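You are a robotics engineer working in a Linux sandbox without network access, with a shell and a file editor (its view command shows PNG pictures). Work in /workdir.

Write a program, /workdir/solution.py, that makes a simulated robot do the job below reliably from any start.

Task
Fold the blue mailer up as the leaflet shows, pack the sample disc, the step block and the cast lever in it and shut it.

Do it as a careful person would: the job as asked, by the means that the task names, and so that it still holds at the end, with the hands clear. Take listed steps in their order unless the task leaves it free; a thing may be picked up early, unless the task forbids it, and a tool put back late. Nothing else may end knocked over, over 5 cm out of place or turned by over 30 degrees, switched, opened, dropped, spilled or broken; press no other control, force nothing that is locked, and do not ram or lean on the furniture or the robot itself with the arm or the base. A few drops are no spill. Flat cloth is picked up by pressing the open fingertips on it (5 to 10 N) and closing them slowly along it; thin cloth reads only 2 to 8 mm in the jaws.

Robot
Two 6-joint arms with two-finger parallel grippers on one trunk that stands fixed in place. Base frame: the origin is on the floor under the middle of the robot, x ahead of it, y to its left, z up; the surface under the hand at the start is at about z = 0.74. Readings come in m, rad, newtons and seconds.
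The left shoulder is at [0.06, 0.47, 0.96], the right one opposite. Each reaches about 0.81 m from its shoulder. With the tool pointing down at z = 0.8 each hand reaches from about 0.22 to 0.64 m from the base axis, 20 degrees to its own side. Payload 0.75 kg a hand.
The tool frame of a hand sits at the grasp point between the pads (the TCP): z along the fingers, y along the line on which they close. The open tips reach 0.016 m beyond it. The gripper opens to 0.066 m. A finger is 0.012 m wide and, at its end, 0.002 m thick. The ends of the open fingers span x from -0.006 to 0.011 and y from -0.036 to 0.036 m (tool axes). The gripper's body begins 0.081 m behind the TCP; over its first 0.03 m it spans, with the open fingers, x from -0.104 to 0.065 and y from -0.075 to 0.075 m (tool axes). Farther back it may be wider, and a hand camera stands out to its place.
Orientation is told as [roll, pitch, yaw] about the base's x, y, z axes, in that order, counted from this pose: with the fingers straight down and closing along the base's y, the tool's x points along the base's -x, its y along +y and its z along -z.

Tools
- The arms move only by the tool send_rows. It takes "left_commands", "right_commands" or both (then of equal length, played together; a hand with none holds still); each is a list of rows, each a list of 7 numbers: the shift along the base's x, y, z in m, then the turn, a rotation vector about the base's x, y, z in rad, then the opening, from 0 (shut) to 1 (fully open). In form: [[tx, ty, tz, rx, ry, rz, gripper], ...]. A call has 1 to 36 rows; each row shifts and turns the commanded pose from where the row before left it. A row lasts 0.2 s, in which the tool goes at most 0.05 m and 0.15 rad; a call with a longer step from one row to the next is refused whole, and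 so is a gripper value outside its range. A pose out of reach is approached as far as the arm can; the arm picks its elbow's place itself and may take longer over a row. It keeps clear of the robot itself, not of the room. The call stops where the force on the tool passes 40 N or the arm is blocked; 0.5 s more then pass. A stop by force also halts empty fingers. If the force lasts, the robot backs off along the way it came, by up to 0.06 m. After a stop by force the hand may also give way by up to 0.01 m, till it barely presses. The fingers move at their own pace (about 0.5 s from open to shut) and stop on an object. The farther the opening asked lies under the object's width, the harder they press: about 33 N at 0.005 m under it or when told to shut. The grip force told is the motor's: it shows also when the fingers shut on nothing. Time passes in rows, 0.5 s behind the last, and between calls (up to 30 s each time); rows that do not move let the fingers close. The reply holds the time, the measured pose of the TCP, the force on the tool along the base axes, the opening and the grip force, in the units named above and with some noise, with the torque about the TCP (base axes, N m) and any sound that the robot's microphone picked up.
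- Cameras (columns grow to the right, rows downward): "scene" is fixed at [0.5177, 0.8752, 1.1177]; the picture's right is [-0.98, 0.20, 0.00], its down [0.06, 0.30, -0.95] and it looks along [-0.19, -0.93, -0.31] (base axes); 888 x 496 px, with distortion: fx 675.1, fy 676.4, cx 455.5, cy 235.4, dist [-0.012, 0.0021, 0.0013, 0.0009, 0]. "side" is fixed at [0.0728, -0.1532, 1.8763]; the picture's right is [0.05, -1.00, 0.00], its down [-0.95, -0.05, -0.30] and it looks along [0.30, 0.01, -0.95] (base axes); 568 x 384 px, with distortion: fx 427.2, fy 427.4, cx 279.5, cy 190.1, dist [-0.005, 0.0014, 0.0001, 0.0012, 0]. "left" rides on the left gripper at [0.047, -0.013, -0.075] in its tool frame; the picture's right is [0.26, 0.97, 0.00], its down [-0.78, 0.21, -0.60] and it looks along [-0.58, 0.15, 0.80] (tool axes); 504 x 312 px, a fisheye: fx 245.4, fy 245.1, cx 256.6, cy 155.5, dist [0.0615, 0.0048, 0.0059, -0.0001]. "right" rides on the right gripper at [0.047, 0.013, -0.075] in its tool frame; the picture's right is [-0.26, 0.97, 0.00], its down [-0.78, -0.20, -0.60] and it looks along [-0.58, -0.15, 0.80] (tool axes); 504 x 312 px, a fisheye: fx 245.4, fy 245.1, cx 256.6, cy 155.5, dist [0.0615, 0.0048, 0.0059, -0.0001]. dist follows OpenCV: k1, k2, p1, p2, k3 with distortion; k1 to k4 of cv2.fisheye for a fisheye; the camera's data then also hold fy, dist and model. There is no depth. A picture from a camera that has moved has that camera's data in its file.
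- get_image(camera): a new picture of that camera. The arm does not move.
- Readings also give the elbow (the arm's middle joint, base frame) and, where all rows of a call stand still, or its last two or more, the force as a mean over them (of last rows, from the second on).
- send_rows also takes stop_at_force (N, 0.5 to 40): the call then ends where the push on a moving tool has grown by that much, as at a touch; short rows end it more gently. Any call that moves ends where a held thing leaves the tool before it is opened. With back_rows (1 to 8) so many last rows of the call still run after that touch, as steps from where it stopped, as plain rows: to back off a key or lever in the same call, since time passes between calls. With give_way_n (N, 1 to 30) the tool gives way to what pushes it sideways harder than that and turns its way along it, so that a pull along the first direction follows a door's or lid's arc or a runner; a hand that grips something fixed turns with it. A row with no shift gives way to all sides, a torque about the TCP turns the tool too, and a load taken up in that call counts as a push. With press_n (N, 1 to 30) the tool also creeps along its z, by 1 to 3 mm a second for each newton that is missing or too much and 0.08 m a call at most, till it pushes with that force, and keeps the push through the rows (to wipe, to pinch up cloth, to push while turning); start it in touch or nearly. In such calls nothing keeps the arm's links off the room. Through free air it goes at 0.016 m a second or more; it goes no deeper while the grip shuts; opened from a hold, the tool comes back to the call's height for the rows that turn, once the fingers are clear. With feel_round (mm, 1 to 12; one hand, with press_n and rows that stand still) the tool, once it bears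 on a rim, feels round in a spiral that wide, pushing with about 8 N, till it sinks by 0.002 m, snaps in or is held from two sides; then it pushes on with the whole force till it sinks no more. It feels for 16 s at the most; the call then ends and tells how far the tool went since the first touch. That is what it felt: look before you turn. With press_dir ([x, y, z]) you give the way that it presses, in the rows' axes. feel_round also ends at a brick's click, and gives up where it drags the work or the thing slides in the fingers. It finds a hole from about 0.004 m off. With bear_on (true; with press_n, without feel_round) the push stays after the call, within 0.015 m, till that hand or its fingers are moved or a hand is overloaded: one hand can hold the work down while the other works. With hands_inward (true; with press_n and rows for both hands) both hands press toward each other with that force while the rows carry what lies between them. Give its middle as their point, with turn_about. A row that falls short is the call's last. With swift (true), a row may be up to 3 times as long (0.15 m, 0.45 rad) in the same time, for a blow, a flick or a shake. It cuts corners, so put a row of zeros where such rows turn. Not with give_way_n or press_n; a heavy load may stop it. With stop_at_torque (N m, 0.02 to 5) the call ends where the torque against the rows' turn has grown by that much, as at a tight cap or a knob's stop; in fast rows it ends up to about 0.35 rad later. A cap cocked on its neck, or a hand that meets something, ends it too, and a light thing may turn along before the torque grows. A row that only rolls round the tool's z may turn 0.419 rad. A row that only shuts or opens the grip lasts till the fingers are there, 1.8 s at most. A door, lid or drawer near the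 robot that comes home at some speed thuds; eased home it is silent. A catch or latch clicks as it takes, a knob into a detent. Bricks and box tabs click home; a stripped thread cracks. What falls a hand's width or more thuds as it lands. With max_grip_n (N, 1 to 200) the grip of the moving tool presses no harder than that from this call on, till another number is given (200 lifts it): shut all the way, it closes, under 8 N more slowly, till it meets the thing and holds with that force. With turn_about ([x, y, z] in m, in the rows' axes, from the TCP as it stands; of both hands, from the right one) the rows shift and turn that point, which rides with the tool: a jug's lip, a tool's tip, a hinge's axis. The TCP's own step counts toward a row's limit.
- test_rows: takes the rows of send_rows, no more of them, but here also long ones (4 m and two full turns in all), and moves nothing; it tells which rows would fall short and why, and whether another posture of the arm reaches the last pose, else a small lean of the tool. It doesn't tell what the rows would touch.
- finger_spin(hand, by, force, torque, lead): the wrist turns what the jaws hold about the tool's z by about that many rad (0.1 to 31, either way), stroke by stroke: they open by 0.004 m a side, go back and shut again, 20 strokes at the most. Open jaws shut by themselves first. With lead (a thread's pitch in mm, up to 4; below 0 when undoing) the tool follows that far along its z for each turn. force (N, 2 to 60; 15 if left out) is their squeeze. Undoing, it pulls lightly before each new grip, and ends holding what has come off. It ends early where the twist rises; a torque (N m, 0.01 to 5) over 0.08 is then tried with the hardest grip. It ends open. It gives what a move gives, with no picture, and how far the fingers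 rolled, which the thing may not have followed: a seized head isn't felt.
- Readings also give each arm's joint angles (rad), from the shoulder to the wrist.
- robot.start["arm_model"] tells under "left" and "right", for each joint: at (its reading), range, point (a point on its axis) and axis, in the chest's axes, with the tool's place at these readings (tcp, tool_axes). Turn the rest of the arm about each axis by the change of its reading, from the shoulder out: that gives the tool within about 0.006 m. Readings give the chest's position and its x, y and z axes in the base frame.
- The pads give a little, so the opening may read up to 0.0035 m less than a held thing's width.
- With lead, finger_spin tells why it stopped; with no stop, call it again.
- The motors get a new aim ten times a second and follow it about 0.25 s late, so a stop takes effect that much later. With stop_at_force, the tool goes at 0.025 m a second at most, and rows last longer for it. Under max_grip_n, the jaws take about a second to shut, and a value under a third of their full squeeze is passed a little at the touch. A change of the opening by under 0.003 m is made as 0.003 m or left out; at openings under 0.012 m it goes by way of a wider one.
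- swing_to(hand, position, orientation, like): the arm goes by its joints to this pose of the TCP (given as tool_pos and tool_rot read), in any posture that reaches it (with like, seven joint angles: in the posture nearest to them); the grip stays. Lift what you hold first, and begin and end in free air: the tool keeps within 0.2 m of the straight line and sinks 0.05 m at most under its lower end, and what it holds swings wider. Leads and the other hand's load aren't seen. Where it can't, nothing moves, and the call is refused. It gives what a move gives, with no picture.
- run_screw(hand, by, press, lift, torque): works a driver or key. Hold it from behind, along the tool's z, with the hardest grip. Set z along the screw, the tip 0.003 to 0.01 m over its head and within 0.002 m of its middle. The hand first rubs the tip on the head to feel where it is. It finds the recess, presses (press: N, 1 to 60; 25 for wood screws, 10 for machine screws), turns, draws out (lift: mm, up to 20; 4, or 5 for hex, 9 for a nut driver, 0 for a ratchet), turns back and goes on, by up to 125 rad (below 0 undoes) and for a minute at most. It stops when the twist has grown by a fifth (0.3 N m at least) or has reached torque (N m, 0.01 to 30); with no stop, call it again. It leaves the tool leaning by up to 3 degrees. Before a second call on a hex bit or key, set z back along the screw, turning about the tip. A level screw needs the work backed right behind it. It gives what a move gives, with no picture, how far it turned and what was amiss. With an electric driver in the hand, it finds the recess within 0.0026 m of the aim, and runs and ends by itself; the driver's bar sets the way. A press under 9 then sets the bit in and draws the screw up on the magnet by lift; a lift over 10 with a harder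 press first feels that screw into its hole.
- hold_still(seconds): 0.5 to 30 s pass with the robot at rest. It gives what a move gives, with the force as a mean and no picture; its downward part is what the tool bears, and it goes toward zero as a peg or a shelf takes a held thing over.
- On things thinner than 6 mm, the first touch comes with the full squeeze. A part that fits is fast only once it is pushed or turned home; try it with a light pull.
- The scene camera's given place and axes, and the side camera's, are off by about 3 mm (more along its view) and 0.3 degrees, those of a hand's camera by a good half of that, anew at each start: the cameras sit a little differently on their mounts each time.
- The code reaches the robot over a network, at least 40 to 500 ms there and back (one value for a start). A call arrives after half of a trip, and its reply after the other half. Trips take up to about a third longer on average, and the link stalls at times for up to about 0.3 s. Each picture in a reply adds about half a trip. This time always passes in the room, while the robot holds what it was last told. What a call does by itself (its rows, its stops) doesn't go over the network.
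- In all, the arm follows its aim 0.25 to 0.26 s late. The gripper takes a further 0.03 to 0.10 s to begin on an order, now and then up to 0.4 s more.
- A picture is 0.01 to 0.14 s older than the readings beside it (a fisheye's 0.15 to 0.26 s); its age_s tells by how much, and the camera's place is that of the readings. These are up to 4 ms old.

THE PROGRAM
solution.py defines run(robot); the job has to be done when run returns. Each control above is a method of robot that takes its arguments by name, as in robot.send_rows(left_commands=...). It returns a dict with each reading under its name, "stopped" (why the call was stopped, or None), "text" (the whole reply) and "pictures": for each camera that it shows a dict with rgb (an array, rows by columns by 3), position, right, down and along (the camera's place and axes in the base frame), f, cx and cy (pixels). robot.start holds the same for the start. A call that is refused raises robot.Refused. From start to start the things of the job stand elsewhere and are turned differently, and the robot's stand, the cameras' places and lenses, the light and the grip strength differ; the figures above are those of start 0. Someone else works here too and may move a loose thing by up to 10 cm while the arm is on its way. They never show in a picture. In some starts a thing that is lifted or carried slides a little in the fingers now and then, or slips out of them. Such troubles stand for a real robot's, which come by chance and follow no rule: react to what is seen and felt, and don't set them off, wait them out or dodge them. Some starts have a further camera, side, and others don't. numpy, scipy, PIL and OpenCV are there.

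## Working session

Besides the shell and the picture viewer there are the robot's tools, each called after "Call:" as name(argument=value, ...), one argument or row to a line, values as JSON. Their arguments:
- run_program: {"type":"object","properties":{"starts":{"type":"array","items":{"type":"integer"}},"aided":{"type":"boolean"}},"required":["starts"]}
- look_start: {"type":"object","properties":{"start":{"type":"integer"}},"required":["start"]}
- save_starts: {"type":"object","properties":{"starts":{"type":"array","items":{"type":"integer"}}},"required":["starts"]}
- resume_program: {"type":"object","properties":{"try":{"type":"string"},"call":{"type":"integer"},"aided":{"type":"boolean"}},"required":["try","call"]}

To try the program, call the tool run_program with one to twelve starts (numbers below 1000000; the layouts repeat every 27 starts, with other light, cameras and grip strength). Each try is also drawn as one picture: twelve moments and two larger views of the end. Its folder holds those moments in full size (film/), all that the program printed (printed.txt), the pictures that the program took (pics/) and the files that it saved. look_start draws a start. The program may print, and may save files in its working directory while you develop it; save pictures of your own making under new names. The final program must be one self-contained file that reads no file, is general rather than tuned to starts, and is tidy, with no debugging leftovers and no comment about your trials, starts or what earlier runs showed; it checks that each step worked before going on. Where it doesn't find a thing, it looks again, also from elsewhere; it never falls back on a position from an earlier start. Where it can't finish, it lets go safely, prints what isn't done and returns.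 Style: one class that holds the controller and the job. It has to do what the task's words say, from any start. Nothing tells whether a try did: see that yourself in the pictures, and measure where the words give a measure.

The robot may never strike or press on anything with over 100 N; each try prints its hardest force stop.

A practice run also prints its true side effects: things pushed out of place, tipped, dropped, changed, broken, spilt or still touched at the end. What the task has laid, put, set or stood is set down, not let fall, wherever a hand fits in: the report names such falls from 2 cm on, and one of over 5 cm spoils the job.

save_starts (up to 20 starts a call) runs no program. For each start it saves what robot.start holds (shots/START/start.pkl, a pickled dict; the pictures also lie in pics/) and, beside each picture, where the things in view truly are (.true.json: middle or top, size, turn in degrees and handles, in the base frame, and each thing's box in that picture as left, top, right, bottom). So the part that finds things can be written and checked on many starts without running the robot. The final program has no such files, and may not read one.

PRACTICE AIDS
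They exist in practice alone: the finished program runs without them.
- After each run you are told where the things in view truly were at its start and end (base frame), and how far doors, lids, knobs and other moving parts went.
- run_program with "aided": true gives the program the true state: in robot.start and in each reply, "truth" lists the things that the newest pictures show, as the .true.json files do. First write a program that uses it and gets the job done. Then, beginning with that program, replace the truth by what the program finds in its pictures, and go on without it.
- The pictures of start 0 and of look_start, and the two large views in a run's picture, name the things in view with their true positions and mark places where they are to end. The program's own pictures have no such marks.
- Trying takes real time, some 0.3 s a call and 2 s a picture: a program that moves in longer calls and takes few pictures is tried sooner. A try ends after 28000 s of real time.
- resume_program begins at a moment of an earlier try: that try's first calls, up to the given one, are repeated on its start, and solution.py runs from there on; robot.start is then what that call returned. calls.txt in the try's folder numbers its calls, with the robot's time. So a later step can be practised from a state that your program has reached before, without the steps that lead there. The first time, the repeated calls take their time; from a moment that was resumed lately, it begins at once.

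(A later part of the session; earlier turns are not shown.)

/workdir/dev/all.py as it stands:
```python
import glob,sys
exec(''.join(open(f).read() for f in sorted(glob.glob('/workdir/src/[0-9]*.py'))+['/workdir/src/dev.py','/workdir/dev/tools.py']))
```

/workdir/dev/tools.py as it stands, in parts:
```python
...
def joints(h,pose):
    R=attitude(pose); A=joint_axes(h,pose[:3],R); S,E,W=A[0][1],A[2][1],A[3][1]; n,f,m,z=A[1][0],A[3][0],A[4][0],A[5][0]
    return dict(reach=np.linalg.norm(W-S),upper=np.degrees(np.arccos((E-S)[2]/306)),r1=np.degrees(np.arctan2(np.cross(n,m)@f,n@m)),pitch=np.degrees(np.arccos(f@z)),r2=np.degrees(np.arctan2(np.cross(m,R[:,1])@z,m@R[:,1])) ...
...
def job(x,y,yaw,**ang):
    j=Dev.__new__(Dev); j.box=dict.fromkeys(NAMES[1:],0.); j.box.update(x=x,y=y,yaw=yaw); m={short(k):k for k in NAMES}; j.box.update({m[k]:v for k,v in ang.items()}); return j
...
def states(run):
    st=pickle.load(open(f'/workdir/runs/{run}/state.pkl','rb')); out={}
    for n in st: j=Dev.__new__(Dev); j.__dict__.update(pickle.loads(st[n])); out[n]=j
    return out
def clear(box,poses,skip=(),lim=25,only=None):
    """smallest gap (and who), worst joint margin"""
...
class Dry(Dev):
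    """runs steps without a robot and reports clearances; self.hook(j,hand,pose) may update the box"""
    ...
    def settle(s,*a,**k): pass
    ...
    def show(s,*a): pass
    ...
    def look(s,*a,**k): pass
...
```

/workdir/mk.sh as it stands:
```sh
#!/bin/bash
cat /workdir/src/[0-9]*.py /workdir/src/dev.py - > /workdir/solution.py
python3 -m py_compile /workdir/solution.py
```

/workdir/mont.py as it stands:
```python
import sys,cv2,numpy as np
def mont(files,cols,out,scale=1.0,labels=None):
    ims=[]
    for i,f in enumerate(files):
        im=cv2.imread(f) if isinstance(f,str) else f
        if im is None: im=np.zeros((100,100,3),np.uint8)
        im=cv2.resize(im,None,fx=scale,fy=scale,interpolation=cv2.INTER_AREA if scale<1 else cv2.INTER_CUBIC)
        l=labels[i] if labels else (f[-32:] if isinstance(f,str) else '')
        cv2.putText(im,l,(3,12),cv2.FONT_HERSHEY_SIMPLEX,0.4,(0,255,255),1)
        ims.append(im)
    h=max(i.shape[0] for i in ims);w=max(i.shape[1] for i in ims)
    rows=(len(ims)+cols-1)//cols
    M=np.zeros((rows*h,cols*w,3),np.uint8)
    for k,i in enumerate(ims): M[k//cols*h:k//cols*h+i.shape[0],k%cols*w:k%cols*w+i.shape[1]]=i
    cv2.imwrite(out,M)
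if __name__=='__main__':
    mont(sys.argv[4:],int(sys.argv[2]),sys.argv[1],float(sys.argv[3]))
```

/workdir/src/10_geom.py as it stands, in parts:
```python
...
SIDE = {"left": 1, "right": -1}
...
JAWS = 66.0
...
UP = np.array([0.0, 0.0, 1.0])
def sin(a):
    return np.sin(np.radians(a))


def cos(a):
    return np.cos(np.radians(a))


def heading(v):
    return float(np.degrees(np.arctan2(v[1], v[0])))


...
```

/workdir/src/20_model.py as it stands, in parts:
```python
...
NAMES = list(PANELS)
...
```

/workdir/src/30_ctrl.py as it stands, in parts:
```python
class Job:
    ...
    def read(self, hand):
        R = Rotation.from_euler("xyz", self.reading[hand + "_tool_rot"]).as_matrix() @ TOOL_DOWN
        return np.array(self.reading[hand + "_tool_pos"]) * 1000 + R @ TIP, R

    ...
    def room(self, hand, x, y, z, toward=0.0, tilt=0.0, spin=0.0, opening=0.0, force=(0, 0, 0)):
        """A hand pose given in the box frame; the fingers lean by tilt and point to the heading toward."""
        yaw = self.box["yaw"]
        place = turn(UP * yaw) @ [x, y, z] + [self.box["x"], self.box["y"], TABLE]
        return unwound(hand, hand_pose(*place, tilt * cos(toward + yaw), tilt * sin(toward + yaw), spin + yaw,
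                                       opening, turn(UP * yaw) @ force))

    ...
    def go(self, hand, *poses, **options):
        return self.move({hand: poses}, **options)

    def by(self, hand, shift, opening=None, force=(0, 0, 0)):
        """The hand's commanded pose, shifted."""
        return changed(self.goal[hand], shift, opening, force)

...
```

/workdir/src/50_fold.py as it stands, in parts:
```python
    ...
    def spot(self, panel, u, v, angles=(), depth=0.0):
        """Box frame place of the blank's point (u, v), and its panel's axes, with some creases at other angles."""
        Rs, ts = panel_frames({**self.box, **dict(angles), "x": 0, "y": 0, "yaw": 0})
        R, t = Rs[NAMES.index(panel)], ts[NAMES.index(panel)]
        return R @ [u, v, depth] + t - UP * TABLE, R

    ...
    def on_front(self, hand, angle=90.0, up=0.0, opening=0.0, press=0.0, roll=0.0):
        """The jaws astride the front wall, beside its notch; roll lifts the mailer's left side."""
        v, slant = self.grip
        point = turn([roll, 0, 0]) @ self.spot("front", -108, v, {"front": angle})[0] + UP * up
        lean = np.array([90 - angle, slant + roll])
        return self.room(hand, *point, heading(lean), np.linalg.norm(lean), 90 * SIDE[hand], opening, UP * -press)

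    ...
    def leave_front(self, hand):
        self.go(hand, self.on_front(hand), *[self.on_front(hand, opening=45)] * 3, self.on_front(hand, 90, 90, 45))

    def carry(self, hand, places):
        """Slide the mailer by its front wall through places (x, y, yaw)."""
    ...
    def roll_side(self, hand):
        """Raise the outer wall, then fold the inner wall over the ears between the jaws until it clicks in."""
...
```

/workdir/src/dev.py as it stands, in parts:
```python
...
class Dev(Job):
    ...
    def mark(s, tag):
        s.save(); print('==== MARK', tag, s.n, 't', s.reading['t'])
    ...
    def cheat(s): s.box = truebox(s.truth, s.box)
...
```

```bash
cd /workdir && cat dev/tools.py && cat runs/052_start20/printed.txt | cut -c1-220 && ls runs/052_start20 | head -60
```

```text
sys.path.insert(0,'/workdir')
from mont import mont
import json
def loadp(f):
    """-> job-like object, raw camera"""
    d,off,mounts,box,truth,reading=pickle.load(open(f,'rb')); rgb=cv2.imread(f[:-4]+'.png')[...,::-1].copy()
    cam=make_camera(dict(rgb=rgb,right=[1,0,0],down=[0,1,0],along=[0,0,1],position=[0,0,0],f=1,cx=0,cy=0)); vars(cam).update(d)
    j=Dev.__new__(Dev); j.offsets,j.mounts,j.box,j.truth,j.reading=off,mounts,box,truth,reading; j.n=0
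    return j,cam
def overlay(box,cam,scale=2):
    e=visible_edges(panel_frames(box),cam); im=cv2.resize(cam.rgb[...,::-1],None,fx=scale,fy=scale,interpolation=cv2.INTER_CUBIC)
    if e is not None:
        for q in e.pixels: cv2.circle(im,tuple(int(round((v+.5)*scale-.5)) for v in q),1,(0,0,255),-1)
    return im
def joints(h,pose):
    R=attitude(pose); A=joint_axes(h,pose[:3],R); S,E,W=A[0][1],A[2][1],A[3][1]; n,f,m,z=A[1][0],A[3][0],A[4][0],A[5][0]
    return dict(reach=np.linalg.norm(W-S),upper=np.degrees(np.arccos((E-S)[2]/306)),r1=np.degrees(np.arctan2(np.cross(n,m)@f,n@m)),pitch=np.degrees(np.arccos(f@z)),r2=np.degrees(np.arctan2(np.cross(m,R[:,1])@z,m@R[:,1])))
def pieces(h,pose):
    def bx(x0,x1,y0,y1,z0,z1): return np.array([(x,y,z) for x in(x0,x1) for y in(y0,y1) for z in(z0,z1)],float)
    G={}; a=pose[6]/2
    for s in(1,-1):
        G['f%+d'%s]=np.array([(x,s*(a+y),z) for z,xs,ys in((16,(-1,10),(0,1.5)),(-30,(-20,22),(2,21)),(-50,(-26,27),(3,26)),(-76,(-20,20),(5,25))) for x in xs for y in ys],float)
    c=-13*SIDE[h]
    G.update(rail=bx(-30,20,-76,76,-101,-77),motor=bx(-40,14,-30,30,-135,-100),wrist=bx(-25,25,-35,35,-225,-135),d405=bx(-106,-40,-24,24,-132,-90),fish=bx(20,62,c-11,c+11,-100,-74))
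    R=attitude(pose); G={k:(v-TIP)@R.T+pose[:3] for k,v in G.items()}
    A=joint_axes(h,pose[:3],R)
    for k,(p,q) in dict(fore=(A[2][1],A[3][1]),upper=(A[0][1],A[2][1])).items():
        u=unit(q-p); v=unit(np.cross(u,A[1][0])); G[k]=np.array([e+28*i*v+28*j*A[1][0] for e in(p,q) for i in(1,-1) for j in(1,-1)])
    return G
def solids(box):
    Rs,ts=panel_frames(box)
    return {n:np.concatenate([np.c_[p.corners,np.full(len(p.corners),z)] for z in(HALF,-HALF)])@R.T+t for (n,p),R,t in zip(PANELS.items(),Rs,ts)}
PLAT=np.array([(x,y,z) for x in(-300,180) for y in(-650,650) for z in(770,830)],float)
TAB=np.array([(x,y,z) for x in(100,900) for y in(-650,650) for z in(700,740)],float)
from scipy.optimize import nnls
def gap(A,B):
    c=A.mean(0); M=(A[:,None]-B[None]).reshape(-1,3)
    if len(M)>400: 
        from scipy.spatial import ConvexHull
        M=M[ConvexHull(M).vertices]
    w,_=nnls(np.r_[M.T,np.full((1,len(M)),1e4)],[0,0,0,1e4],maxiter=2000); d=np.linalg.norm(w@M)
    if d>.05: return d
    from scipy.spatial import ConvexHull
    return ConvexHull(M).equations[:,3].max()
def check(box,poses,lim=12,skip=()):
    S=solids(box) if box else {}; S.update(plat=PLAT,table=TAB); G={h:pieces(h,p) for h,p in poses.items()}; out=[]
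    def near(A,B): return (np.maximum(A.min(0)-B.max(0),B.min(0)-A.max(0))<lim).all()
    for h in G:
        j=joints(h,poses[h]); out.append(f"[{h[0]} R{j['reach']:.0f} u{j['upper']:.0f} r{j['r1']:.0f} p{j['pitch']:.0f} r{j['r2']:.0f}]")
        others=dict(S)
        if h=='left' and 'right' in G: others.update({'R.'+k:v for k,v in G['right'].items()})
        for k,A in G[h].items():
            for n,B in others.items():
                if n in skip or (k=='upper' and n=='plat') or not near(A,B): continue
                g=gap(A,B)
                if g<lim: out.append(f'{k}/{short(n)}:{g:.0f}')
    return ' '.join(out)
def draw(box,poses,az=200,el=30,centre=None,scale=1.,size=(420,520)):
    from scipy.spatial import ConvexHull
    v=-np.array([cos(el)*cos(az),cos(el)*sin(az),sin(el)]); r=unit(np.cross(v,UP)); d=np.cross(v,r); c=np.array([box['x'],box['y'],820]) if centre is None else centre
    items=[(V,(200,130,60)) for V in solids(box).values()]+[(V,(90,90,90) if h=='left' else (70,110,70)) for h,p in poses.items() for V in pieces(h,p).values()]+[(PLAT,(50,50,50))]
    H,W=size; Z=np.full(size,1e9); im=np.full((H,W,3),(150,190,215),np.uint8); yy,xx=np.mgrid[:H,:W]
    for V,col in items:
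        Q=np.c_[(V-c)@r*scale+W/2,(V-c)@d*scale+H/2,(V-c)@v]; hull=ConvexHull(Q)
        for s,e in zip(hull.simplices,hull.equations):
            if e[2]>-1e-3: continue
            m=np.zeros(size,np.uint8); cv2.fillConvexPoly(m,np.round(Q[s,:2]*16).astype(np.int32),1,shift=4); z=np.clip(-(e[0]*xx+e[1]*yy+e[3])/e[2],Q[s,2].min(),Q[s,2].max())
            k=(m>0)&(z<Z); Z[k]=z[k]; im[k]=np.clip(np.array(col)*(.55+.6*abs(e[:3]@unit([.4,.6,.7]))),0,255)
    return im
def job(x,y,yaw,**ang):
    j=Dev.__new__(Dev); j.box=dict.fromkeys(NAMES[1:],0.); j.box.update(x=x,y=y,yaw=yaw); m={short(k):k for k in NAMES}; j.box.update({m[k]:v for k,v in ang.items()}); return j
def qof(h,p,R):
    A=joint_axes(h,p,R); S,E,W=A[0][1],A[2][1],A[3][1]; n,f,m,z=A[1][0],A[3][0],A[4][0],A[5][0]; u=np.degrees(np.arccos((E-S)[2]/306))*np.sign((E-S)[:2]@(W-S)[:2])
    return np.array([heading(W-S),u,-np.degrees(np.arcsin(f[2]))-u,np.degrees(np.arctan2(np.cross(n,m)@f,n@m)),np.degrees(np.arccos(f@z)),np.degrees(np.arctan2(np.cross(m,R[:,1])@z,m@R[:,1]))])
def states(run):
    st=pickle.load(open(f'/workdir/runs/{run}/state.pkl','rb')); out={}
    for n in st: j=Dev.__new__(Dev); j.__dict__.update(pickle.loads(st[n])); out[n]=j
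    return out
def clear(box,poses,skip=(),lim=25,only=None):
    """smallest gap (and who), worst joint margin"""
    S=solids(box) if box else {}; S.update(plat=PLAT,table=TAB); G={h:pieces(h,p) for h,p in poses.items()}; best=(lim,''); jm=(99,'')
    for h in G:
        if only and h!=only: continue
        j=joints(h,poses[h]); jm=min(jm,((606-j['reach'])/3,h[0]+'R'),(81-j['upper'],h[0]+'u'),(j['pitch']-20,h[0]+'p'),(175-abs(j['r2']),h[0]+'r2'),(170-abs(j['r1']),h[0]+'r1'))
        others=dict(S)
        if OTHER[h] in G: others.update({'O.'+k:v for k,v in G[OTHER[h]].items()})
        for k,A in G[h].items():
            for n,B in others.items():
                if (k[:2] in('f+','f-') and n in skip) or (k=='upper' and n=='plat') or not (np.maximum(A.min(0)-B.max(0),B.min(0)-A.max(0))<best[0]).all(): continue
                best=min(best,(gap(A,B),f'{k}/{short(n)}'))
    return best,jm
def gaps(box,poses,only,lim=15):
    S=solids(box) if box else {}; S.update(plat=PLAT,table=TAB); G={h:pieces(h,p) for h,p in poses.items()}; out={}
    others=dict(S)
    if OTHER[only] in G: others.update({'O.'+k:v for k,v in G[OTHER[only]].items()})
    for k,A in G[only].items():
        for n,B in others.items():
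            if (k=='upper' and n=='plat') or not (np.maximum(A.min(0)-B.max(0),B.min(0)-A.max(0))<lim).all(): continue
            g=gap(A,B)
            if g<lim: out[('f' if k[:2] in('f+','f-') else k)+'/'+short(n)]=min(g,out.get(('f' if k[:2] in('f+','f-') else k)+'/'+short(n),99))
    return out
class Dry(Dev):
    """runs steps without a robot and reports clearances; self.hook(j,hand,pose) may update the box"""
    def __init__(s,x,y,yaw,**ang):
        s.box=job(x,y,yaw,**ang).box; s.goal={h:s.home(h) for h in HANDS}; s.n=0; s.truth={}; s.hook=None; s.lim=15; s.parts={}
    def move(s,paths,**o):
        for k in range(max(map(len,paths.values()))):
            tg={h:np.array(p[min(k,len(p)-1)],float) for h,p in paths.items()}; st=dict(s.goal)
            n=max(1,int(max(np.linalg.norm((tg[h]-st[h])[:3])/15+np.linalg.norm((tg[h]-st[h])[3:6])/10 for h in tg)))
            for h in tg:
                if np.abs(tg[h]-st[h])[:7].max()<.5: continue
                worst={}; J=[]
                for i in range(1,n+1):
                    P={**st,**{g:st[g]+(tg[g]-st[g])*i/n for g in tg}}
                    if s.hook: s.hook(s,h,P[h])
                    for kk,g in gaps(s.box,P,h,s.lim).items(): worst[kk]=min(g,worst.get(kk,99))
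                    q=joints(h,P[h]); J.append([q['reach'],q['upper'],abs(q['r1']),-q['pitch'],abs(q['r2'])])
                J=np.max(J,0); bad=''.join(f' !{a}{abs(v):.0f}' for a,v,l in zip(('R','u','r1:','p','r2:'),J,(598,78,165,-24,168)) if v>l)
                print(h[0],np.round(s.local(tg[h])).astype(int),bad,' '.join(f'{a}:{g:.0f}' for a,g in worst.items()))
            s.goal.update(tg)
        return True
    def settle(s,*a,**k): pass
    def land(s,*a,**k): return True
    def call(s,*a,**k): return {}
    def show(s,*a): pass
    def snap(s,*a): pass
    def angles(s,*a): pass
    def look(s,*a,**k): pass
    def restart(s,*a): pass
    def pose(s,h): return s.goal[h]
    def width(s,h): return 2.0
resumed; hands differ by [-1.   0.2  0.1] [ 0.3 -0.3 -0.1]
241 lifted TRUE (355,-13,-2.0) front=87 back=78 lid=-20 LBE=92 LFE=98 RO=2 RBE=-24 RFE=-17 tilt 6
[0.364, 0.194, 0.777]
244 look TRUE (354,-14,-2.0) front=90 back=78 lid=-20 LO=4 LT=2 LI=2 LBE=92 LFE=98 RBE=-22 RFE=-17 tilt 0
245  l at [ -8.1  86.9 151.5] err [-0.1 -1.9 -2.2] F [ 1.3 -2.5 -0.3] w 66.0
246 max TRUE (354,-14,-2.0) front=90 back=78 lid=-20 LO=84 LT=7 LI=6 LBE=92 LFE=98 RBE=-22 RFE=-17 tilt 0
248 look TRUE (354,-14,-2.0) front=90 back=78 lid=-20 LO=40 LBE=92 LFE=98 RBE=-22 RFE=-17 tilt 0
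==== MARK broken 248 t 410.1
250  l at [ -9.8 117.1  89.6] err [-1.8 -2.1 -2.6] F [ 1.9 -1.7 -1.6] w 66.0
251 up TRUE (354,-14,-2.0) front=90 back=78 lid=-20 LO=90 LT=4 LI=3 LBE=92 LFE=98 RBE=-22 RFE=-17 tilt 0
252  l at [ -9.8 106.2  87.5] err [-1.8 -0.3 -3.5] F [ 1.3 -3.8 -1.4] w 66.0
253 15 TRUE (354,-14,-2.0) front=90 back=78 lid=-20 LO=91 LT=11 LI=9 LBE=92 LFE=98 RBE=-22 RFE=-17 tilt 0
254  l at [-9.8 95.2 82.4] err [-1.8  0.7 -4.2] F [ 2.9 -4.  -3.1] w 65.8
255 30 TRUE (354,-14,-2.0) front=90 back=78 lid=-20 LO=91 LT=22 LI=13 LBE=92 LFE=98 RBE=-22 RFE=-17 tilt 0
256  l at [-10.   85.5  74.4] err [-2.   1.5 -4.9] F [ 3.4 -2.9 -2.9] w 66.0
257 45 TRUE (354,-14,-2.0) front=90 back=78 lid=-20 LO=91 LT=37 LI=13 LBE=93 LFE=98 RBE=-22 RFE=-17 tilt 0
258  l at [-9.8 80.1 64.4] err [-1.8  1.4 -7.2] F [ 0.8 -1.5  0. ] w 66.0
259 60 TRUE (354,-14,-2.0) front=90 back=78 lid=-20 LO=91 LT=56 LI=13 LBE=95 LFE=98 RBE=-22 RFE=-17 tilt 0
260  l at [-9.3 79.  56.3] err [-1.3  2.9 -6.5] F [ 1.6 -2.7 -2.4] w 66.0
261 75 TRUE (354,-14,-2.0) front=90 back=79 lid=-20 LO=91 LT=67 LI=16 LBE=98 LFE=98 RBE=-22 RFE=-17 tilt 0
262  l at [-7.8 76.5 49.8] err [ 0.2  1.7 -1.5] F [ 2.6 -3.7 -4.2] w 66.0
263 90 TRUE (354,-14,-2.0) front=90 back=79 lid=-20 LO=91 LT=70 LI=24 LBE=99 LFE=98 RBE=-22 RFE=-17 tilt 0
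   # 264 ['stopped in row 15 (left hand): the arm was blocked; the commanded pose is now the measured one']
264  l at [12.4 78.4 55.5] err [0. 0. 0.] F [ 0.  -0.5 -1.9] w 64.0
265 105 TRUE (349,-24,-15.0) front=91 back=79 lid=-20 LO=88 LT=60 LI=71 LBE=89 LFE=98 RBE=-22 RFE=-17 tilt 0
   # 266 ['stopped in row 6 (left hand): the arm was blocked; the commanded pose is now the measured one']
266  l at [20.4 73.5 63. ] err [0. 0. 0.] F [ 0.  -0.1 -2.9] w 61.2
267 120 TRUE (346,-28,-22.0) front=91 back=79 lid=-20 LO=88 LT=59 LI=71 LBE=89 LFE=98 RBE=-22 RFE=-17 tilt 0
   # 268 ['stopped in row 6 (left hand): the arm was blocked; the commanded pose is now the measured one']
268  l at [24.7 68.  70.9] err [0. 0. 0.] F [ 0.5 -1.  -6.5] w 52.8
269 135 TRUE (343,-30,-25.0) front=91 back=79 lid=-20 LO=87 LT=59 LI=61 LBE=89 LFE=98 RBE=-22 RFE=-17 tilt 0
271  l at [-34.4  61.9  36. ] err [-26.4 -22.7   3.6] F [ 7.2  6.  -8.4] w 33.2
272 150 TRUE (337,-5,-10.0) front=90 back=80 lid=-20 LO=88 LT=62 LI=87 LBE=89 LFE=93 RBE=-22 RFE=-17 tilt 1
273  l at [-30.3  72.8  28.8] err [-22.3 -16.8  -1.3] F [ 5.6  6.7 -2.3] w 20.2
274 165 TRUE (337,-5,-10.0) front=90 back=81 lid=-20 LO=89 LT=61 LI=96 LBE=89 LFE=93 RBE=-22 RFE=-17 tilt 1
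275  l at [-27.4  84.6  24.3] err [-19.4 -10.4  -4.8] F [4.2 3.4 0.5] w 10.0
276 180 TRUE (337,-5,-10.0) front=90 back=81 lid=-20 LO=89 LT=60 LI=106 LBE=89 LFE=91 RBE=-22 RFE=-17 tilt 1
277  l at [-21.3  89.9  24.5] err [-13.3  -5.1  -4.6] F [ 4.4  1.1 -1.6] w 0.0
278 shut TRUE (336,-5,-10.0) front=90 back=81 lid=-20 LO=90 LT=58 LI=108 LBE=89 LFE=91 RBE=-22 RFE=-17 tilt 1
280 look TRUE (333,0,-9.0) front=92 back=82 lid=-21 LO=61 LT=39 LI=71 LBE=88 LFE=91 RO=3 RBE=-22 RFE=-17 tilt 3
==== MARK rolled 280 t 451.4
calls.txt
film
film.png
p241_scene.pkl
p241_scene.png
p244_scene.pkl
p244_scene.png
p246_scene.pkl
p246_scene.png
p248_scene.pkl
p248_scene.png
p251_scene.pkl
p251_scene.png
p253_scene.pkl
p253_scene.png
p255_scene.pkl
p255_scene.png
p257_scene.pkl
p257_scene.png
p259_scene.pkl
p259_scene.png
p261_scene.pkl
p261_scene.png
p263_scene.pkl
p263_scene.png
p265_scene.pkl
p265_scene.png
p267_scene.pkl
p267_scene.png
p269_scene.pkl
p269_scene.png
p272_scene.pkl
p272_scene.png
p274_scene.pkl
p274_scene.png
p276_scene.pkl
p276_scene.png
p278_scene.pkl
p278_scene.png
p280_scene.pkl
p280_scene.png
pics
printed.txt
solution.py
state.pkl
```

```bash
cd /workdir && sed -n '/^def run/,$p' solution.py; echo ------; sed -n '/def park/,/^# ====/p' runs/018_start20/solution.py | head -150; sed -n '/^def run/,$p' runs/018_start20/solution.py; echo -----; sed -n '/^def run/,$p' runs/016_start20/solution.py
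```

```text
def run(robot):
    j=Dev(robot,('051_start20',235)); j.cheat()
    j.break_side('left'); j.look(); j.mark('broken')
    j.roll_side('left'); j.look(); j.mark('rolled')
------
def run(robot):
    j=Dev(robot,('017_start20',95)); j.snap('side'); j.cheat()
    drag(j,370,50,90,dict(left=(100,128),right=(-97,-128)),lean=18)
    j.move({h:[j.home(h)] for h in HANDS}); j.snap('side','scene'); j.cheat(); j.mark('dragged')
    hold(j,'left',35,0,180,35,-90)
    h='right'; H=(-61.5,30)
    pick(j,h,H,180,69.2,-90); j.mark('picked')
    at=lambda r,a:flap(j,h,H,180,r,a,50,-90,0,3)
    j.go(h,at(95,5),at(52,10)); j.show(h); j.angles()
    for top in (90,135,155,165,172,180):
        j.go(h,*[at(52,a) for a in np.arange(20 if top==90 else 80,top,12)],at(52,top),speed=100); j.show(h); j.angles('max')
        j.go(h,*[at(52,a) for a in np.arange(top,75,-15)],at(54,60 if top>100 else 30),speed=100); j.snap('side'); j.angles('rest')
    j.mark('front')
-----
def run(robot):
    j=Dev(robot); j.survey()
    carry(j,'left','sample disc',(560,430)); carry(j,'left','step block',(620,340)); carry(j,'right','cast lever',(370,-400))
    j.snap('side','scene'); j.cheat(); j.mark('parked')
    drag(j,370,50,90,dict(left=(140,70),right=(-10,-75)))
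    j.move({h:[j.home(h)] for h in HANDS}); j.snap('side','scene'); j.mark('dragged')
```

```bash
cd /workdir && sed -n '/^# =.*development only/,$p' runs/018_start20/solution.py | sed -n '45,200p'; ls start0/pics; ls v | tail -20
```

```text
    def show(s, h, tag=''):
        p = s.pose(h); print(f'{s.n:3d} {tag} {h[0]} at', s.local(p) if s.box else p[:3], 'err', (p - s.goal[h])[:6], 'F', s.force(h), f'w {s.width(h):.1f}')
    def angles(s, tag=''):
        if 'blue mailer' in s.truth: print(f'{s.n:3d} {tag} TRUE', boxtext(truebox(s.truth)), 'tilt', s.truth['blue mailer']['tilt'])
def qof(h,p,R):
    A=joint_axes(h,p,R); S,E,W=A[0][1],A[2][1],A[3][1]; n,f,m,z=A[1][0],A[3][0],A[4][0],A[5][0]; u=np.degrees(np.arccos((E-S)[2]/306))*np.sign((E-S)[:2]@(W-S)[:2])
    return np.array([heading(W-S),u,-np.degrees(np.arcsin(f[2]))-u,np.degrees(np.arctan2(np.cross(n,m)@f,n@m)),np.degrees(np.arccos(f@z)),np.degrees(np.arctan2(np.cross(m,R[:,1])@z,m@R[:,1]))])
def carry(j,h,name,to):
    for _ in range(3):
        j.snap('side'); c=np.array(j.truth[name]['centre'])*1000
        if np.hypot(*(c[:2]-to))<20: return
        carry1(j,h,name,to); j.go(h,j.home(h))
def carry1(j,h,name,to):
    t=j.truth[name]; c=np.array(t['centre'])*1000; sp=wrap(t['yaw'],-30*SIDE[h],180) if name!='sample disc' else -30*SIDE[h]
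    j.go(h,np.array([c[0],c[1],820,0,0,sp,66]),np.array([c[0],c[1],770,0,0,sp,66])); j.settle(h); j.snap(h)
    j.go(h,j.by(h,[0,0,-26]),speed=80); j.go(h,j.by(h,[0,0,0],0),rest=3); j.show(h)
    j.go(h,j.by(h,[0,0,12]),np.array([*to,756,0,0,sp,0]),speed=120); j.show(h); j.settle(h)
    j.go(h,j.by(h,[0,0,-11]),speed=50)
    j.go(h,j.by(h,[0,0,0],66),rest=2); j.go(h,j.by(h,[0,0,70])); print(j.truth[name])
def drag(j,x,y,yaw,pts,force=8,lean=10,speed=60):
    old=dict(j.box)
    def at(t,z):
        j.box={**old,'x':old['x']+(x-old['x'])*t,'y':old['y']+(y-old['y'])*t,'yaw':old['yaw']+(yaw-old['yaw'])*t}
        return {h:np.array([*j.room(h,*pts[h],0)[:2],z[h],lean*.5,-lean*SIDE[h],-60*SIDE[h],0]) for h in HANDS}
    j.move({h:[at(0,dict(left=840,right=840))[h],at(0,dict(left=750,right=750))[h]] for h in HANDS}); j.settle(*HANDS)
    j.press(dict.fromkeys(HANDS,force)); z={h:j.goal[h][2] for h in HANDS}
    for h in HANDS: j.show(h)
    j.move({h:[at(i/16,z)[h] for i in range(1,17)] for h in HANDS},speed=speed,press_n=force,press_dir=[0,0,-1]); print(boxtext(j.box)); j.angles()
    for h in HANDS: j.show(h)
    j.move({h:[j.by(h,[0,0,90])] for h in HANDS}); j.snap('side'); j.angles(); j.cheat()
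    for h in HANDS: j.show(h)
def flap(j,h,hinge,out,r,a,tilt,spin,opening=0.,up=0.):
    """fingertip at radius r, angle a about a hinge lying on the table; out = heading of the flat flap"""
    d=r*cos(a)+up*sin(a); z=HALF+r*sin(a)-up*cos(a)
    if opening: d-=(opening/2+1)*cos(tilt); z+=(opening/2+1)*sin(tilt)
    return j.room(h,hinge[0]+d*cos(out),hinge[1]+d*sin(out),z,out+180,tilt,spin,opening)
def hold(j,h,x,y,toward,tilt,spin,force=12,opening=0):
    p=j.room(h,x,y,12,toward,tilt,spin,opening); j.go(h,p+[0,0,90,0,0,0,0],p); j.settle(h); j.go(h,j.by(h,[0,0,-9]),speed=50); j.press({h:force}); j.show(h,'hold')
def pick(j,h,hinge,out,r,spin,over=7,top=50,verbose=True):
    at=lambda r,a,up=0:flap(j,h,hinge,out,r,a,55,spin,66,up)
    p=at(r+9,0,-7); j.go(h,p+[0,0,60,0,0,0,0],p); j.settle(h); j.go(h,j.by(h,[0,0,-7]),speed=50); j.press({h:4}); j.show(h,'table'); j.snap(h); j.cheat()
    z=j.goal[h][2]; p=at(r-over,0); p[2]=z; j.go(h,p,speed=40); j.show(h,'butt'); j.angles()
    for seg in ((5,10),(15,20,25),(30,40,top)):
        j.go(h,*[at(r-over,a) for a in seg],speed=50); j.show(h,'lift'); j.angles()
    j.go(h,at(r+20,top-5),at(r+25,10)); j.snap(h); j.angles('rest'); j.cheat()
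def run(robot):
    j=Dev(robot,('017_start20',95)); j.snap('side'); j.cheat()
    drag(j,370,50,90,dict(left=(100,128),right=(-97,-128)),lean=18)
    j.move({h:[j.home(h)] for h in HANDS}); j.snap('side','scene'); j.cheat(); j.mark('dragged')
    hold(j,'left',35,0,180,35,-90)
    h='right'; H=(-61.5,30)
    pick(j,h,H,180,69.2,-90); j.mark('picked')
    at=lambda r,a:flap(j,h,H,180,r,a,50,-90,0,3)
    j.go(h,at(95,5),at(52,10)); j.show(h); j.angles()
    for top in (90,135,155,165,172,180):
        j.go(h,*[at(52,a) for a in np.arange(20 if top==90 else 80,top,12)],at(52,top),speed=100); j.show(h); j.angles('max')
        j.go(h,*[at(52,a) for a in np.arange(top,75,-15)],at(54,60 if top>100 else 30),speed=100); j.snap('side'); j.angles('rest')
    j.mark('front')
000_left.json
000_left.png
000_right.json
000_right.png
000_scene.json
000_scene.png
000_side.json
000_side.png
a.png
b.png
```

View /workdir/start0/pics/000_scene.png

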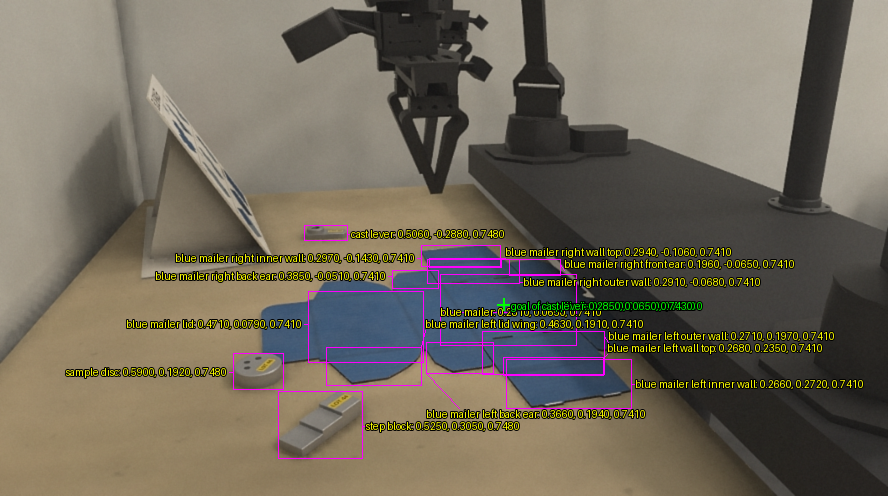

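View /workdir/runs/052_start20/p263_scene.png

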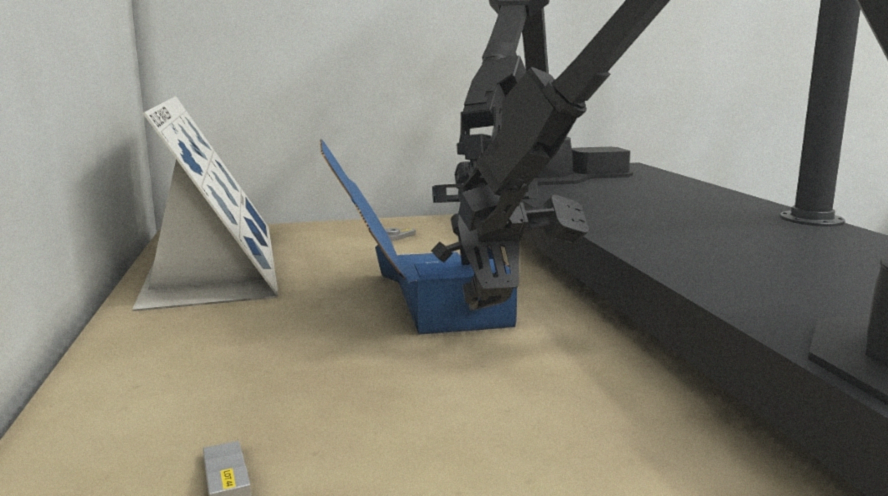

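```bash
cd /workdir && cat > t1.py <<'EOF'
exec(open('/workdir/dev/all.py').read())
def path(j,hand,lx,spin0):
    s=SIDE[hand]; out=[]
    for outer,roll,radius in [(30,0,50),(60,0,46)]+[(90,r,42) for r in (0,30,60,90,100,110,120,130,140,150,165,180)]:
        angles = {f"{hand} outer": outer, f"{hand} top": min(roll, 90), f"{hand} inner": max(roll - 90, 0)}
        point, R = j.spot(f"{hand} inner", -8, (174.1 + radius) * s, angles, -2.0)
        across = 100.5 - s * point[1]
        if roll < 90: tilt, opening = np.degrees(np.arccos(np.clip(across / JAWS, cos(55), 1))), JAWS
        else: tilt, opening = heading([across, point[2] - 30]), min(JAWS, np.hypot(across, point[2] - 30))
        middle = point + opening / 2 * np.array([0, s * cos(tilt), -sin(tilt)])
        lean = np.array([lx, -s * tilt])
        p=j.room(hand, *middle, heading(lean), np.linalg.norm(lean), spin0 - 0.5*lx * s * tilt / 55, opening)
        out.append((angles,p))
    return out
for (x,y,yaw) in [(352,0,0),(352,0,-20),(352,0,-35),(352,0,20),(352,-80,0),(352,80,0),(400,0,0),(352,80,-20)]:
  for lx in (-10,0,10):
    for sp in (0,180):
        j=job(x,y,yaw,front=90,back=85,lid=-20,LBE=90,LFE=90)
        P=path(j,'left',lx,sp); J=[joints('left',p) for a,p in P]
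        r2=np.degrees(np.unwrap(np.radians([q['r2'] for q in J])))
        c=min(clear({**j.box,**a},{'left':p},skip=NAMES)[0] for a,p in P[2:])
        print((x,y,yaw),lx,sp,'pitch %.0f R %.0f u %.0f r2 %.0f..%.0f'%(min(q['pitch'] for q in J),max(q['reach'] for q in J),max(q['upper'] for q in J),r2.min(),r2.max()),'%.0f %s'%c)
EOF
python3 t1.py
```

```text
(352, 0, 0) -10 0 pitch 41 R 522 u 58 r2 -50..49 -31 d405/LW
(352, 0, 0) -10 180 pitch 41 R 517 u 57 r2 -230..-130 17 fish/lid
(352, 0, 0) 0 0 pitch 29 R 500 u 53 r2 -57..69 -9 d405/LW
(352, 0, 0) 0 180 pitch 28 R 495 u 53 r2 -238..-110 25 
(352, 0, 0) 10 0 pitch 16 R 479 u 50 r2 -68..91 14 d405/LW
(352, 0, 0) 10 180 pitch 15 R 475 u 50 r2 -249..-87 25 
(352, 0, -20) -10 0 pitch 61 R 546 u 63 r2 -31..33 -31 d405/LW
(352, 0, -20) -10 180 pitch 60 R 539 u 61 r2 -211..-146 17 fish/lid
(352, 0, -20) 0 0 pitch 47 R 514 u 56 r2 -37..49 -9 d405/LW
(352, 0, -20) 0 180 pitch 46 R 508 u 55 r2 -217..-130 25 
(352, 0, -20) 10 0 pitch 32 R 483 u 52 r2 -46..67 14 d405/LW
(352, 0, -20) 10 180 pitch 31 R 477 u 51 r2 -227..-112 25 
(352, 0, -35) -10 0 pitch 75 R 571 u 77 r2 -17..23 -31 d405/LW
(352, 0, -35) -10 180 pitch 73 R 564 u 75 r2 -197..-156 17 fish/lid
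(352, 0, -35) 0 0 pitch 59 R 542 u 70 r2 -21..38 -9 d405/LW
(352, 0, -35) 0 180 pitch 57 R 534 u 69 r2 -202..-140 25 
(352, 0, -35) 10 0 pitch 43 R 512 u 65 r2 -28..54 14 d405/LW
(352, 0, -35) 10 180 pitch 41 R 505 u 64 r2 -209..-124 25 
(352, 0, 20) -10 0 pitch 23 R 501 u 54 r2 -69..74 -31 d405/LW
(352, 0, 20) -10 180 pitch 22 R 499 u 54 r2 -250..-105 17 fish/lid
(352, 0, 20) 0 0 pitch 10 R 492 u 52 r2 -78..92 -9 d405/LW
(352, 0, 20) 0 180 pitch 10 R 490 u 52 r2 -259..-87 25 
(352, 0, 20) 10 0 pitch 2 R 485 u 51 r2 100..271 14 d405/LW
(352, 0, 20) 10 180 pitch 3 R 484 u 51 r2 -78..90 5 d405/plat
(352, -80, 0) -10 0 pitch 41 R 586 u 74 r2 -55..44 -31 d405/LW
(352, -80, 0) -10 180 pitch 40 R 582 u 72 r2 -236..-135 17 fish/lid
(352, -80, 0) 0 0 pitch 28 R 567 u 67 r2 -61..64 -9 d405/LW
(352, -80, 0) 0 180 pitch 27 R 563 u 66 r2 -241..-114 25 
(352, -80, 0) 10 0 pitch 15 R 549 u 63 r2 -69..87 14 d405/LW
(352, -80, 0) 10 180 pitch 14 R 545 u 62 r2 -250..-91 25 
(352, 80, 0) -10 0 pitch 43 R 462 u 48 r2 -44..52 -31 d405/LW
(352, 80, 0) -10 180 pitch 42 R 457 u 47 r2 -224..-127 17 fish/lid
(352, 80, 0) 0 0 pitch 30 R 437 u 44 r2 -53..71 -9 d405/LW
(352, 80, 0) 0 180 pitch 29 R 432 u 43 r2 -234..-108 25 
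(352, 80, 0) 10 0 pitch 16 R 413 u 41 r2 -66..92 14 d405/LW
(352, 80, 0) 10 180 pitch 15 R 408 u 41 r2 -247..-86 25 
(400, 0, 0) -10 0 pitch 47 R 553 u 64 r2 -46..42 -31 d405/LW
(400, 0, 0) -10 180 pitch 46 R 548 u 63 r2 -227..-137 17 fish/lid
(400, 0, 0) 0 0 pitch 34 R 529 u 59 r2 -53..60 -9 d405/LW
(400, 0, 0) 0 180 pitch 33 R 524 u 58 r2 -234..-118 25 
(400, 0, 0) 10 0 pitch 21 R 506 u 55 r2 -62..82 14 d405/LW
(400, 0, 0) 10 180 pitch 20 R 501 u 54 r2 -243..-96 25 
(352, 80, -20) -10 0 pitch 58 R 486 u 58 r2 -26..39 -31 d405/LW
(352, 80, -20) -10 180 pitch 57 R 479 u 57 r2 -206..-141 17 fish/lid
(352, 80, -20) 0 0 pitch 44 R 453 u 54 r2 -33..54 -9 d405/LW
(352, 80, -20) 0 180 pitch 43 R 446 u 53 r2 -213..-125 25 
(352, 80, -20) 10 0 pitch 30 R 420 u 51 r2 -43..71 14 d405/LW
(352, 80, -20) 10 180 pitch 29 R 413 u 51 r2 -224..-108 25 
```

```bash
cd /workdir && cat > t1.py <<'EOF'
exec(open('/workdir/dev/all.py').read())
j=Dry(352,0,0,front=90,back=80,lid=-20,LBE=90,LFE=95,LO=40); j.grip=(-40,14); j.goal['right']=j.on_front('right'); j.lim=12
j.carry('right',[np.array([360,0,-18.])])
j.roll_side('left')
EOF
python3 t1.py | cut -c1-150 | awk 'NR<12 || NR%2==0'
./mk.sh <<'EOF'
def run(robot):
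    j=Dev(robot,('052_start20',248)); j.cheat()
    j.carry('right',[np.array([360,0,-18.])]); j.go('right', j.on_front('right',press=7)); j.look(); j.mark('turned')
    j.roll_side('left'); j.look(); j.mark('rolled')
EOF
```

```text
r [-64 -63  49]  f/front:-10 f/RFE:7
r [-69 -52  49]  !r2:178 f/front:-11 f/RFE:4
r [-73 -40  49]  f/front:4
r [-62 -40  48]  f/front:-13
l [ -8 288  48]  
l [ -8 233  24]  f/table:-5 rail/table:12
l [ -8 217  48]  f/LI:-2
l [ -8 197  68]  
l [ -8 173  82]  
l [ -8 146  90]  f/LI:-7
l [ -8 119  92]  f/LI:-13
l [-8 95 87]  f/LI:-2 rail/LI:-7
l [-8 75 51]  f/LO:4 f/LT:4 f/LI:2 f/LBE:8 f/LFE:8 rail/LI:-10
l [-8 79 37]  f/LBE:11 f/LFE:8
l [-8 90 30]  f/LBE:11 f/LFE:8
l [-8 95 29]  f/LBE:10 f/LFE:-6
l [-8 95 99]  f/LFE:8 rail/O.fish:8
```

Call:
resume_program(
  try="052_start20",
  call=248,
  aided=true,
)

```text
start 20: the program ran to its end; ended at 448 s after 26 calls; force stops 1, the hardest at 40 N; side effects: labbox front is still touched; labbox left inner is still touched; picture: runs/053_start20/film.png
truly, at the start (base frame, m): blue mailer middle [0.325, 0.051, 0.741], turned -93.0 degrees; sample disc middle [0.596, 0.25, 0.748], turned -76.0 degrees; blue mailer inside top [0.329, 0.051, 0.743], turned -93.0 degrees; step block middle [0.46, 0.274, 0.748], turned 102.0 degrees; cast lever middle [0.391, -0.224, 0.748], turned -147.0 degrees; blue mailer left inner wall middle [0.335, 0.259, 0.741], turned to 0.0 degrees (shut 90.0, open 0.0); blue mailer left wall top middle [0.333, 0.221, 0.741], turned to 0.0 degrees (shut 90.0, open 0.0); blue mailer left back ear middle [0.425, 0.168, 0.741], turned to 0.0 degrees (shut 90.0, open 0.0); blue mailer left outer wall middle [0.331, 0.184, 0.741], turned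 to 0.0 degrees (shut 90.0, open 0.0); blue mailer left lid wing middle [0.521, 0.154, 0.741], turned to 0.0 degrees (shut 90.0, open 0.0); blue mailer right outer wall middle [0.318, -0.082, 0.741], turned to 0.0 degrees (shut 90.0, open 0.0); blue mailer right front ear middle [0.224, -0.067, 0.741], turned to -0.0 degrees (shut 90.0, open 0.0); blue mailer right wall top middle [0.316, -0.12, 0.741], turned to 0.0 degrees (shut 90.0, open 0.0); blue mailer right inner wall middle [0.314, -0.157, 0.741], turned to 0.0 degrees (shut 90.0, open 0.0); blue mailer left front ear middle [0.236, 0.178, 0.741], turned to -0.0 degrees (shut 90.0, open 0.0); blue mailer right back ear middle [0.413, -0.076, 0.741], turned to 0.0 degrees (shut 90.0, open 0.0)
truly, at the end (base frame, m): blue mailer middle [0.361, 0.003, 0.742], turned -103.0 degrees; sample disc middle [0.563, 0.426, 0.748], turned -76.0 degrees; blue mailer inside top [0.365, 0.002, 0.744], turned -103.0 degrees; step block middle [0.626, 0.34, 0.748], turned 100.0 degrees; cast lever middle [0.367, -0.402, 0.748], turned -148.0 degrees; blue mailer left inner wall middle [0.384, 0.106, 0.818], turned to 70.7 degrees (shut 90.0, open 0.0); blue mailer front wall middle [0.299, 0.016, 0.776], turned to 87.5 degrees (shut 90.0, open 0.0); blue mailer left wall top middle [0.391, 0.137, 0.803], turned to 33.9 degrees (shut 90.0, open 0.0); blue mailer left front ear middle [0.347, 0.103, 0.777], turned to 89.5 degrees (shut 90.0, open 0.0); blue mailer right front ear middle [0.265, -0.101, 0.774], turned to -17.0 degrees (shut 90.0, open 0.0); blue mailer left outer wall middle [0.386, 0.118, 0.771], turned to 54.6 degrees (shut 90.0, open 0.0); blue mailer left back ear middle [0.42, 0.087, 0.78], turned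 to 87.6 degrees (shut 90.0, open 0.0); blue mailer left lid wing middle [0.484, 0.09, 0.864], turned to 0.4 degrees (shut 90.0, open 0.0); blue mailer right outer wall middle [0.332, -0.127, 0.742], turned to 0.4 degrees (shut 90.0, open 0.0); blue mailer back wall middle [0.426, -0.012, 0.776], turned to 81.6 degrees (shut 90.0, open 0.0); blue mailer lid middle [0.459, -0.02, 0.863], turned to -20.9 degrees (shut 90.0, open 0.0)
truly, parts that move: blue mailer left inner wall turns from 90 (shut) to 0 (open) degrees: 0 at the start, 0 to 122 on the way, 70.7 at the end; blue mailer left wall top turns from 90 (shut) to 0 (open) degrees: 0 at the start, 0 to 67.4 on the way, 33.9 at the end; blue mailer left back ear turns from 90 (shut) to 0 (open) degrees: 0 at the start, 0 to 99.8 on the way, 87.6 at the end; blue mailer left outer wall turns from 90 (shut) to 0 (open) degrees: 0 at the start, 0 to 90.6 on the way, 54.6 at the end; blue mailer left lid wing turns from 90 (shut) to 0 (open) degrees: 0 at the start, 0 to 0.8 on the way, 0.4 at the end; blue mailer right outer wall turns from 90 (shut) to 0 (open) degrees: 0 at the start, 0 to 2.2 on the way, 0.4 at the end; blue mailer right front ear turns from 90 (shut) to 0 (open) degrees: -0 at the start, -17 to -0 on the way, -17 at the end; blue mailer right wall top turns from 90 (shut) to 0 (open) degrees: 0 at the start, -0.2 to 0.7 on the way, 0.7 at the end
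resumed; hands differ by [-0.5  0.  -0. ] [ 0.1 -0.2 -0.1]
   # 249 ['stopped in row 20 (right hand): the arm was blocked; the commanded pose is now the measured one']
251 look TRUE (360,4,-10.0) front=86 back=77 lid=-20 LO=39 LBE=92 LFE=98 RBE=-22 RFE=-17 tilt 0
==== MARK turned 251 t 419.0
   # 253 ['stopped in row 4 (left hand): the force on the tool passed its limit at 40 N (the readings are from after the stop); the commanded pose is now the measured one']
253  l at [ -1.3 244.8  28.7] err [0. 0. 0.] F [ 0.1 -0.4 -0.5] w 66.0
254 up TRUE (361,1,-12.0) front=87 back=77 lid=-20 LO=39 LBE=92 LFE=98 RBE=-22 RFE=-17 tilt 0
255  l at [ -6.5 101.8  78.3] err [ 1.5  7.3 -8.4] F [ 0.2 -4.4  3.6] w 65.6
256 30 TRUE (362,-2,-14.0) front=87 back=77 lid=-20 LO=91 LT=16 LI=12 LBE=92 LFE=99 RBE=-22 RFE=-17 tilt 0
257  l at [-5.6 85.2 67.6] err [ 2.4  6.4 -4.1] F [ 3.1 -5.2 -2.4] w 66.0
258 60 TRUE (363,-3,-15.0) front=87 back=77 lid=-20 LO=91 LT=48 LI=13 LBE=95 LFE=99 RBE=-22 RFE=-17 tilt 0
259  l at [-6.2 78.5 50.7] err [ 1.8  3.6 -0.6] F [ 1.3 -1.  -5.3] w 66.0
260 90 TRUE (363,-3,-15.0) front=87 back=78 lid=-20 LO=91 LT=67 LI=29 LBE=100 LFE=100 RBE=-22 RFE=-17 tilt 0
261  l at [-7.3 78.1 41.9] err [ 0.7  2.2 -2. ] F [ 0.9 -1.6 -3.4] w 56.6
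262 110 TRUE (363,-3,-15.0) front=87 back=78 lid=-20 LO=91 LT=56 LI=63 LBE=96 LFE=99 RBE=-22 RFE=-17 tilt 0
263  l at [-8.2 80.5 36.3] err [-0.2  1.3 -1.2] F [ 1.6 -1.1 -2.8] w 45.0
264 130 TRUE (363,-3,-15.0) front=87 back=78 lid=-20 LO=88 LT=56 LI=80 LBE=90 LFE=96 RBE=-22 RFE=-17 tilt 0
265  l at [-8.8 83.  34.1] err [-0.8 -1.6  1.6] F [ 1.5 -0.2 -5.6] w 32.2
266 150 TRUE (363,-2,-14.0) front=87 back=79 lid=-20 LO=89 LT=52 LI=96 LBE=89 LFE=93 RBE=-22 RFE=-17 tilt 0
267  l at [-8.8 86.1 32.6] err [-0.8 -3.4  2.5] F [ 3.7  0.2 -9.9] w 24.2
268 165 TRUE (363,-2,-14.0) front=87 back=80 lid=-20 LO=89 LT=50 LI=108 LBE=89 LFE=91 RBE=-22 RFE=-17 tilt 0
269  l at [-8.2 91.2 31. ] err [-0.2 -3.7  1.9] F [ 2.  -1.1 -7.9] w 17.6
270 180 TRUE (363,-2,-14.0) front=87 back=80 lid=-20 LO=90 LT=54 LI=117 LBE=90 LFE=90 RBE=-22 RFE=-17 tilt 0
271  l at [-8.6 94.2 30.4] err [-0.6 -0.7  1.3] F [ 3.2 -2.8 -7.9] w 10.6
272 shut TRUE (363,-2,-14.0) front=87 back=81 lid=-20 LO=90 LT=57 LI=122 LBE=90 LFE=90 RBE=-22 RFE=-17 tilt 0
274 look TRUE (361,3,-13.0) front=88 back=82 lid=-21 LO=55 LT=34 LI=71 LBE=88 LFE=90 RBE=-22 RFE=-17 tilt 0
==== MARK rolled 274 t 447.8
```

```bash
cd /workdir && cat > t1.py <<'EOF'
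exec(open('/workdir/dev/all.py').read())
S=states('053_start20'); j=Dry(363,-2,-14,front=87,back=81,lid=-20,LBE=90,LFE=90,LO=90,LT=57,LI=122,RBE=-22,RFE=-17); j.grip=(-40,14); j.goal=S[272].goal; j.lim=12
j.leave_front('right')
at=lambda x,y=-108,z=52: j.room('right',x,y,z,90,55,180)
j.go('right',j.room('right',-20,-250,150,90,30,-130),at(105,-200,90),at(105,-160,52),at(100),at(62))
EOF
python3 t1.py | cut -c1-150
./mk.sh <<'EOF'
def run(robot):
    j=Dev(robot,('053_start20',272)); j.cheat()
    j.leave_front('right')
    at=lambda x,y=-108,z=52: j.room('right',x,y,z,90,55,180)
    j.go('right',j.room('right',-20,-250,150,90,30,-130),at(105,-200,90),at(105,-160,52),at(100)); j.settle('right'); j.look()
    for x in (72,66,61,56):
        j.go('right',at(x)); j.show('right'); j.look()
    for w in (16,12,0):
        j.go('left',j.by('left',0,w),rest=3); j.show('left'); j.look()
    for k in range(3):
        j.go('left',j.by('left',0,0,UP*-8*(k+1)),rest=1); j.show('left'); j.look()
    j.go('left',j.by('left',0,30),rest=3); j.look()
EOF
```

```text
r [-62 -40  48]  f/front:-4
r [-62 -40  48]  
r [-62 -40 138]  
r [ -20 -250  150]  
r [ 105 -200   90]  
r [ 105 -160   52]  
r [ 100 -108   52]  f/RBE:-3 f/RW:3 rail/RW:4
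r [  62 -108   52]  f/RBE:-13 f/RW:3
```

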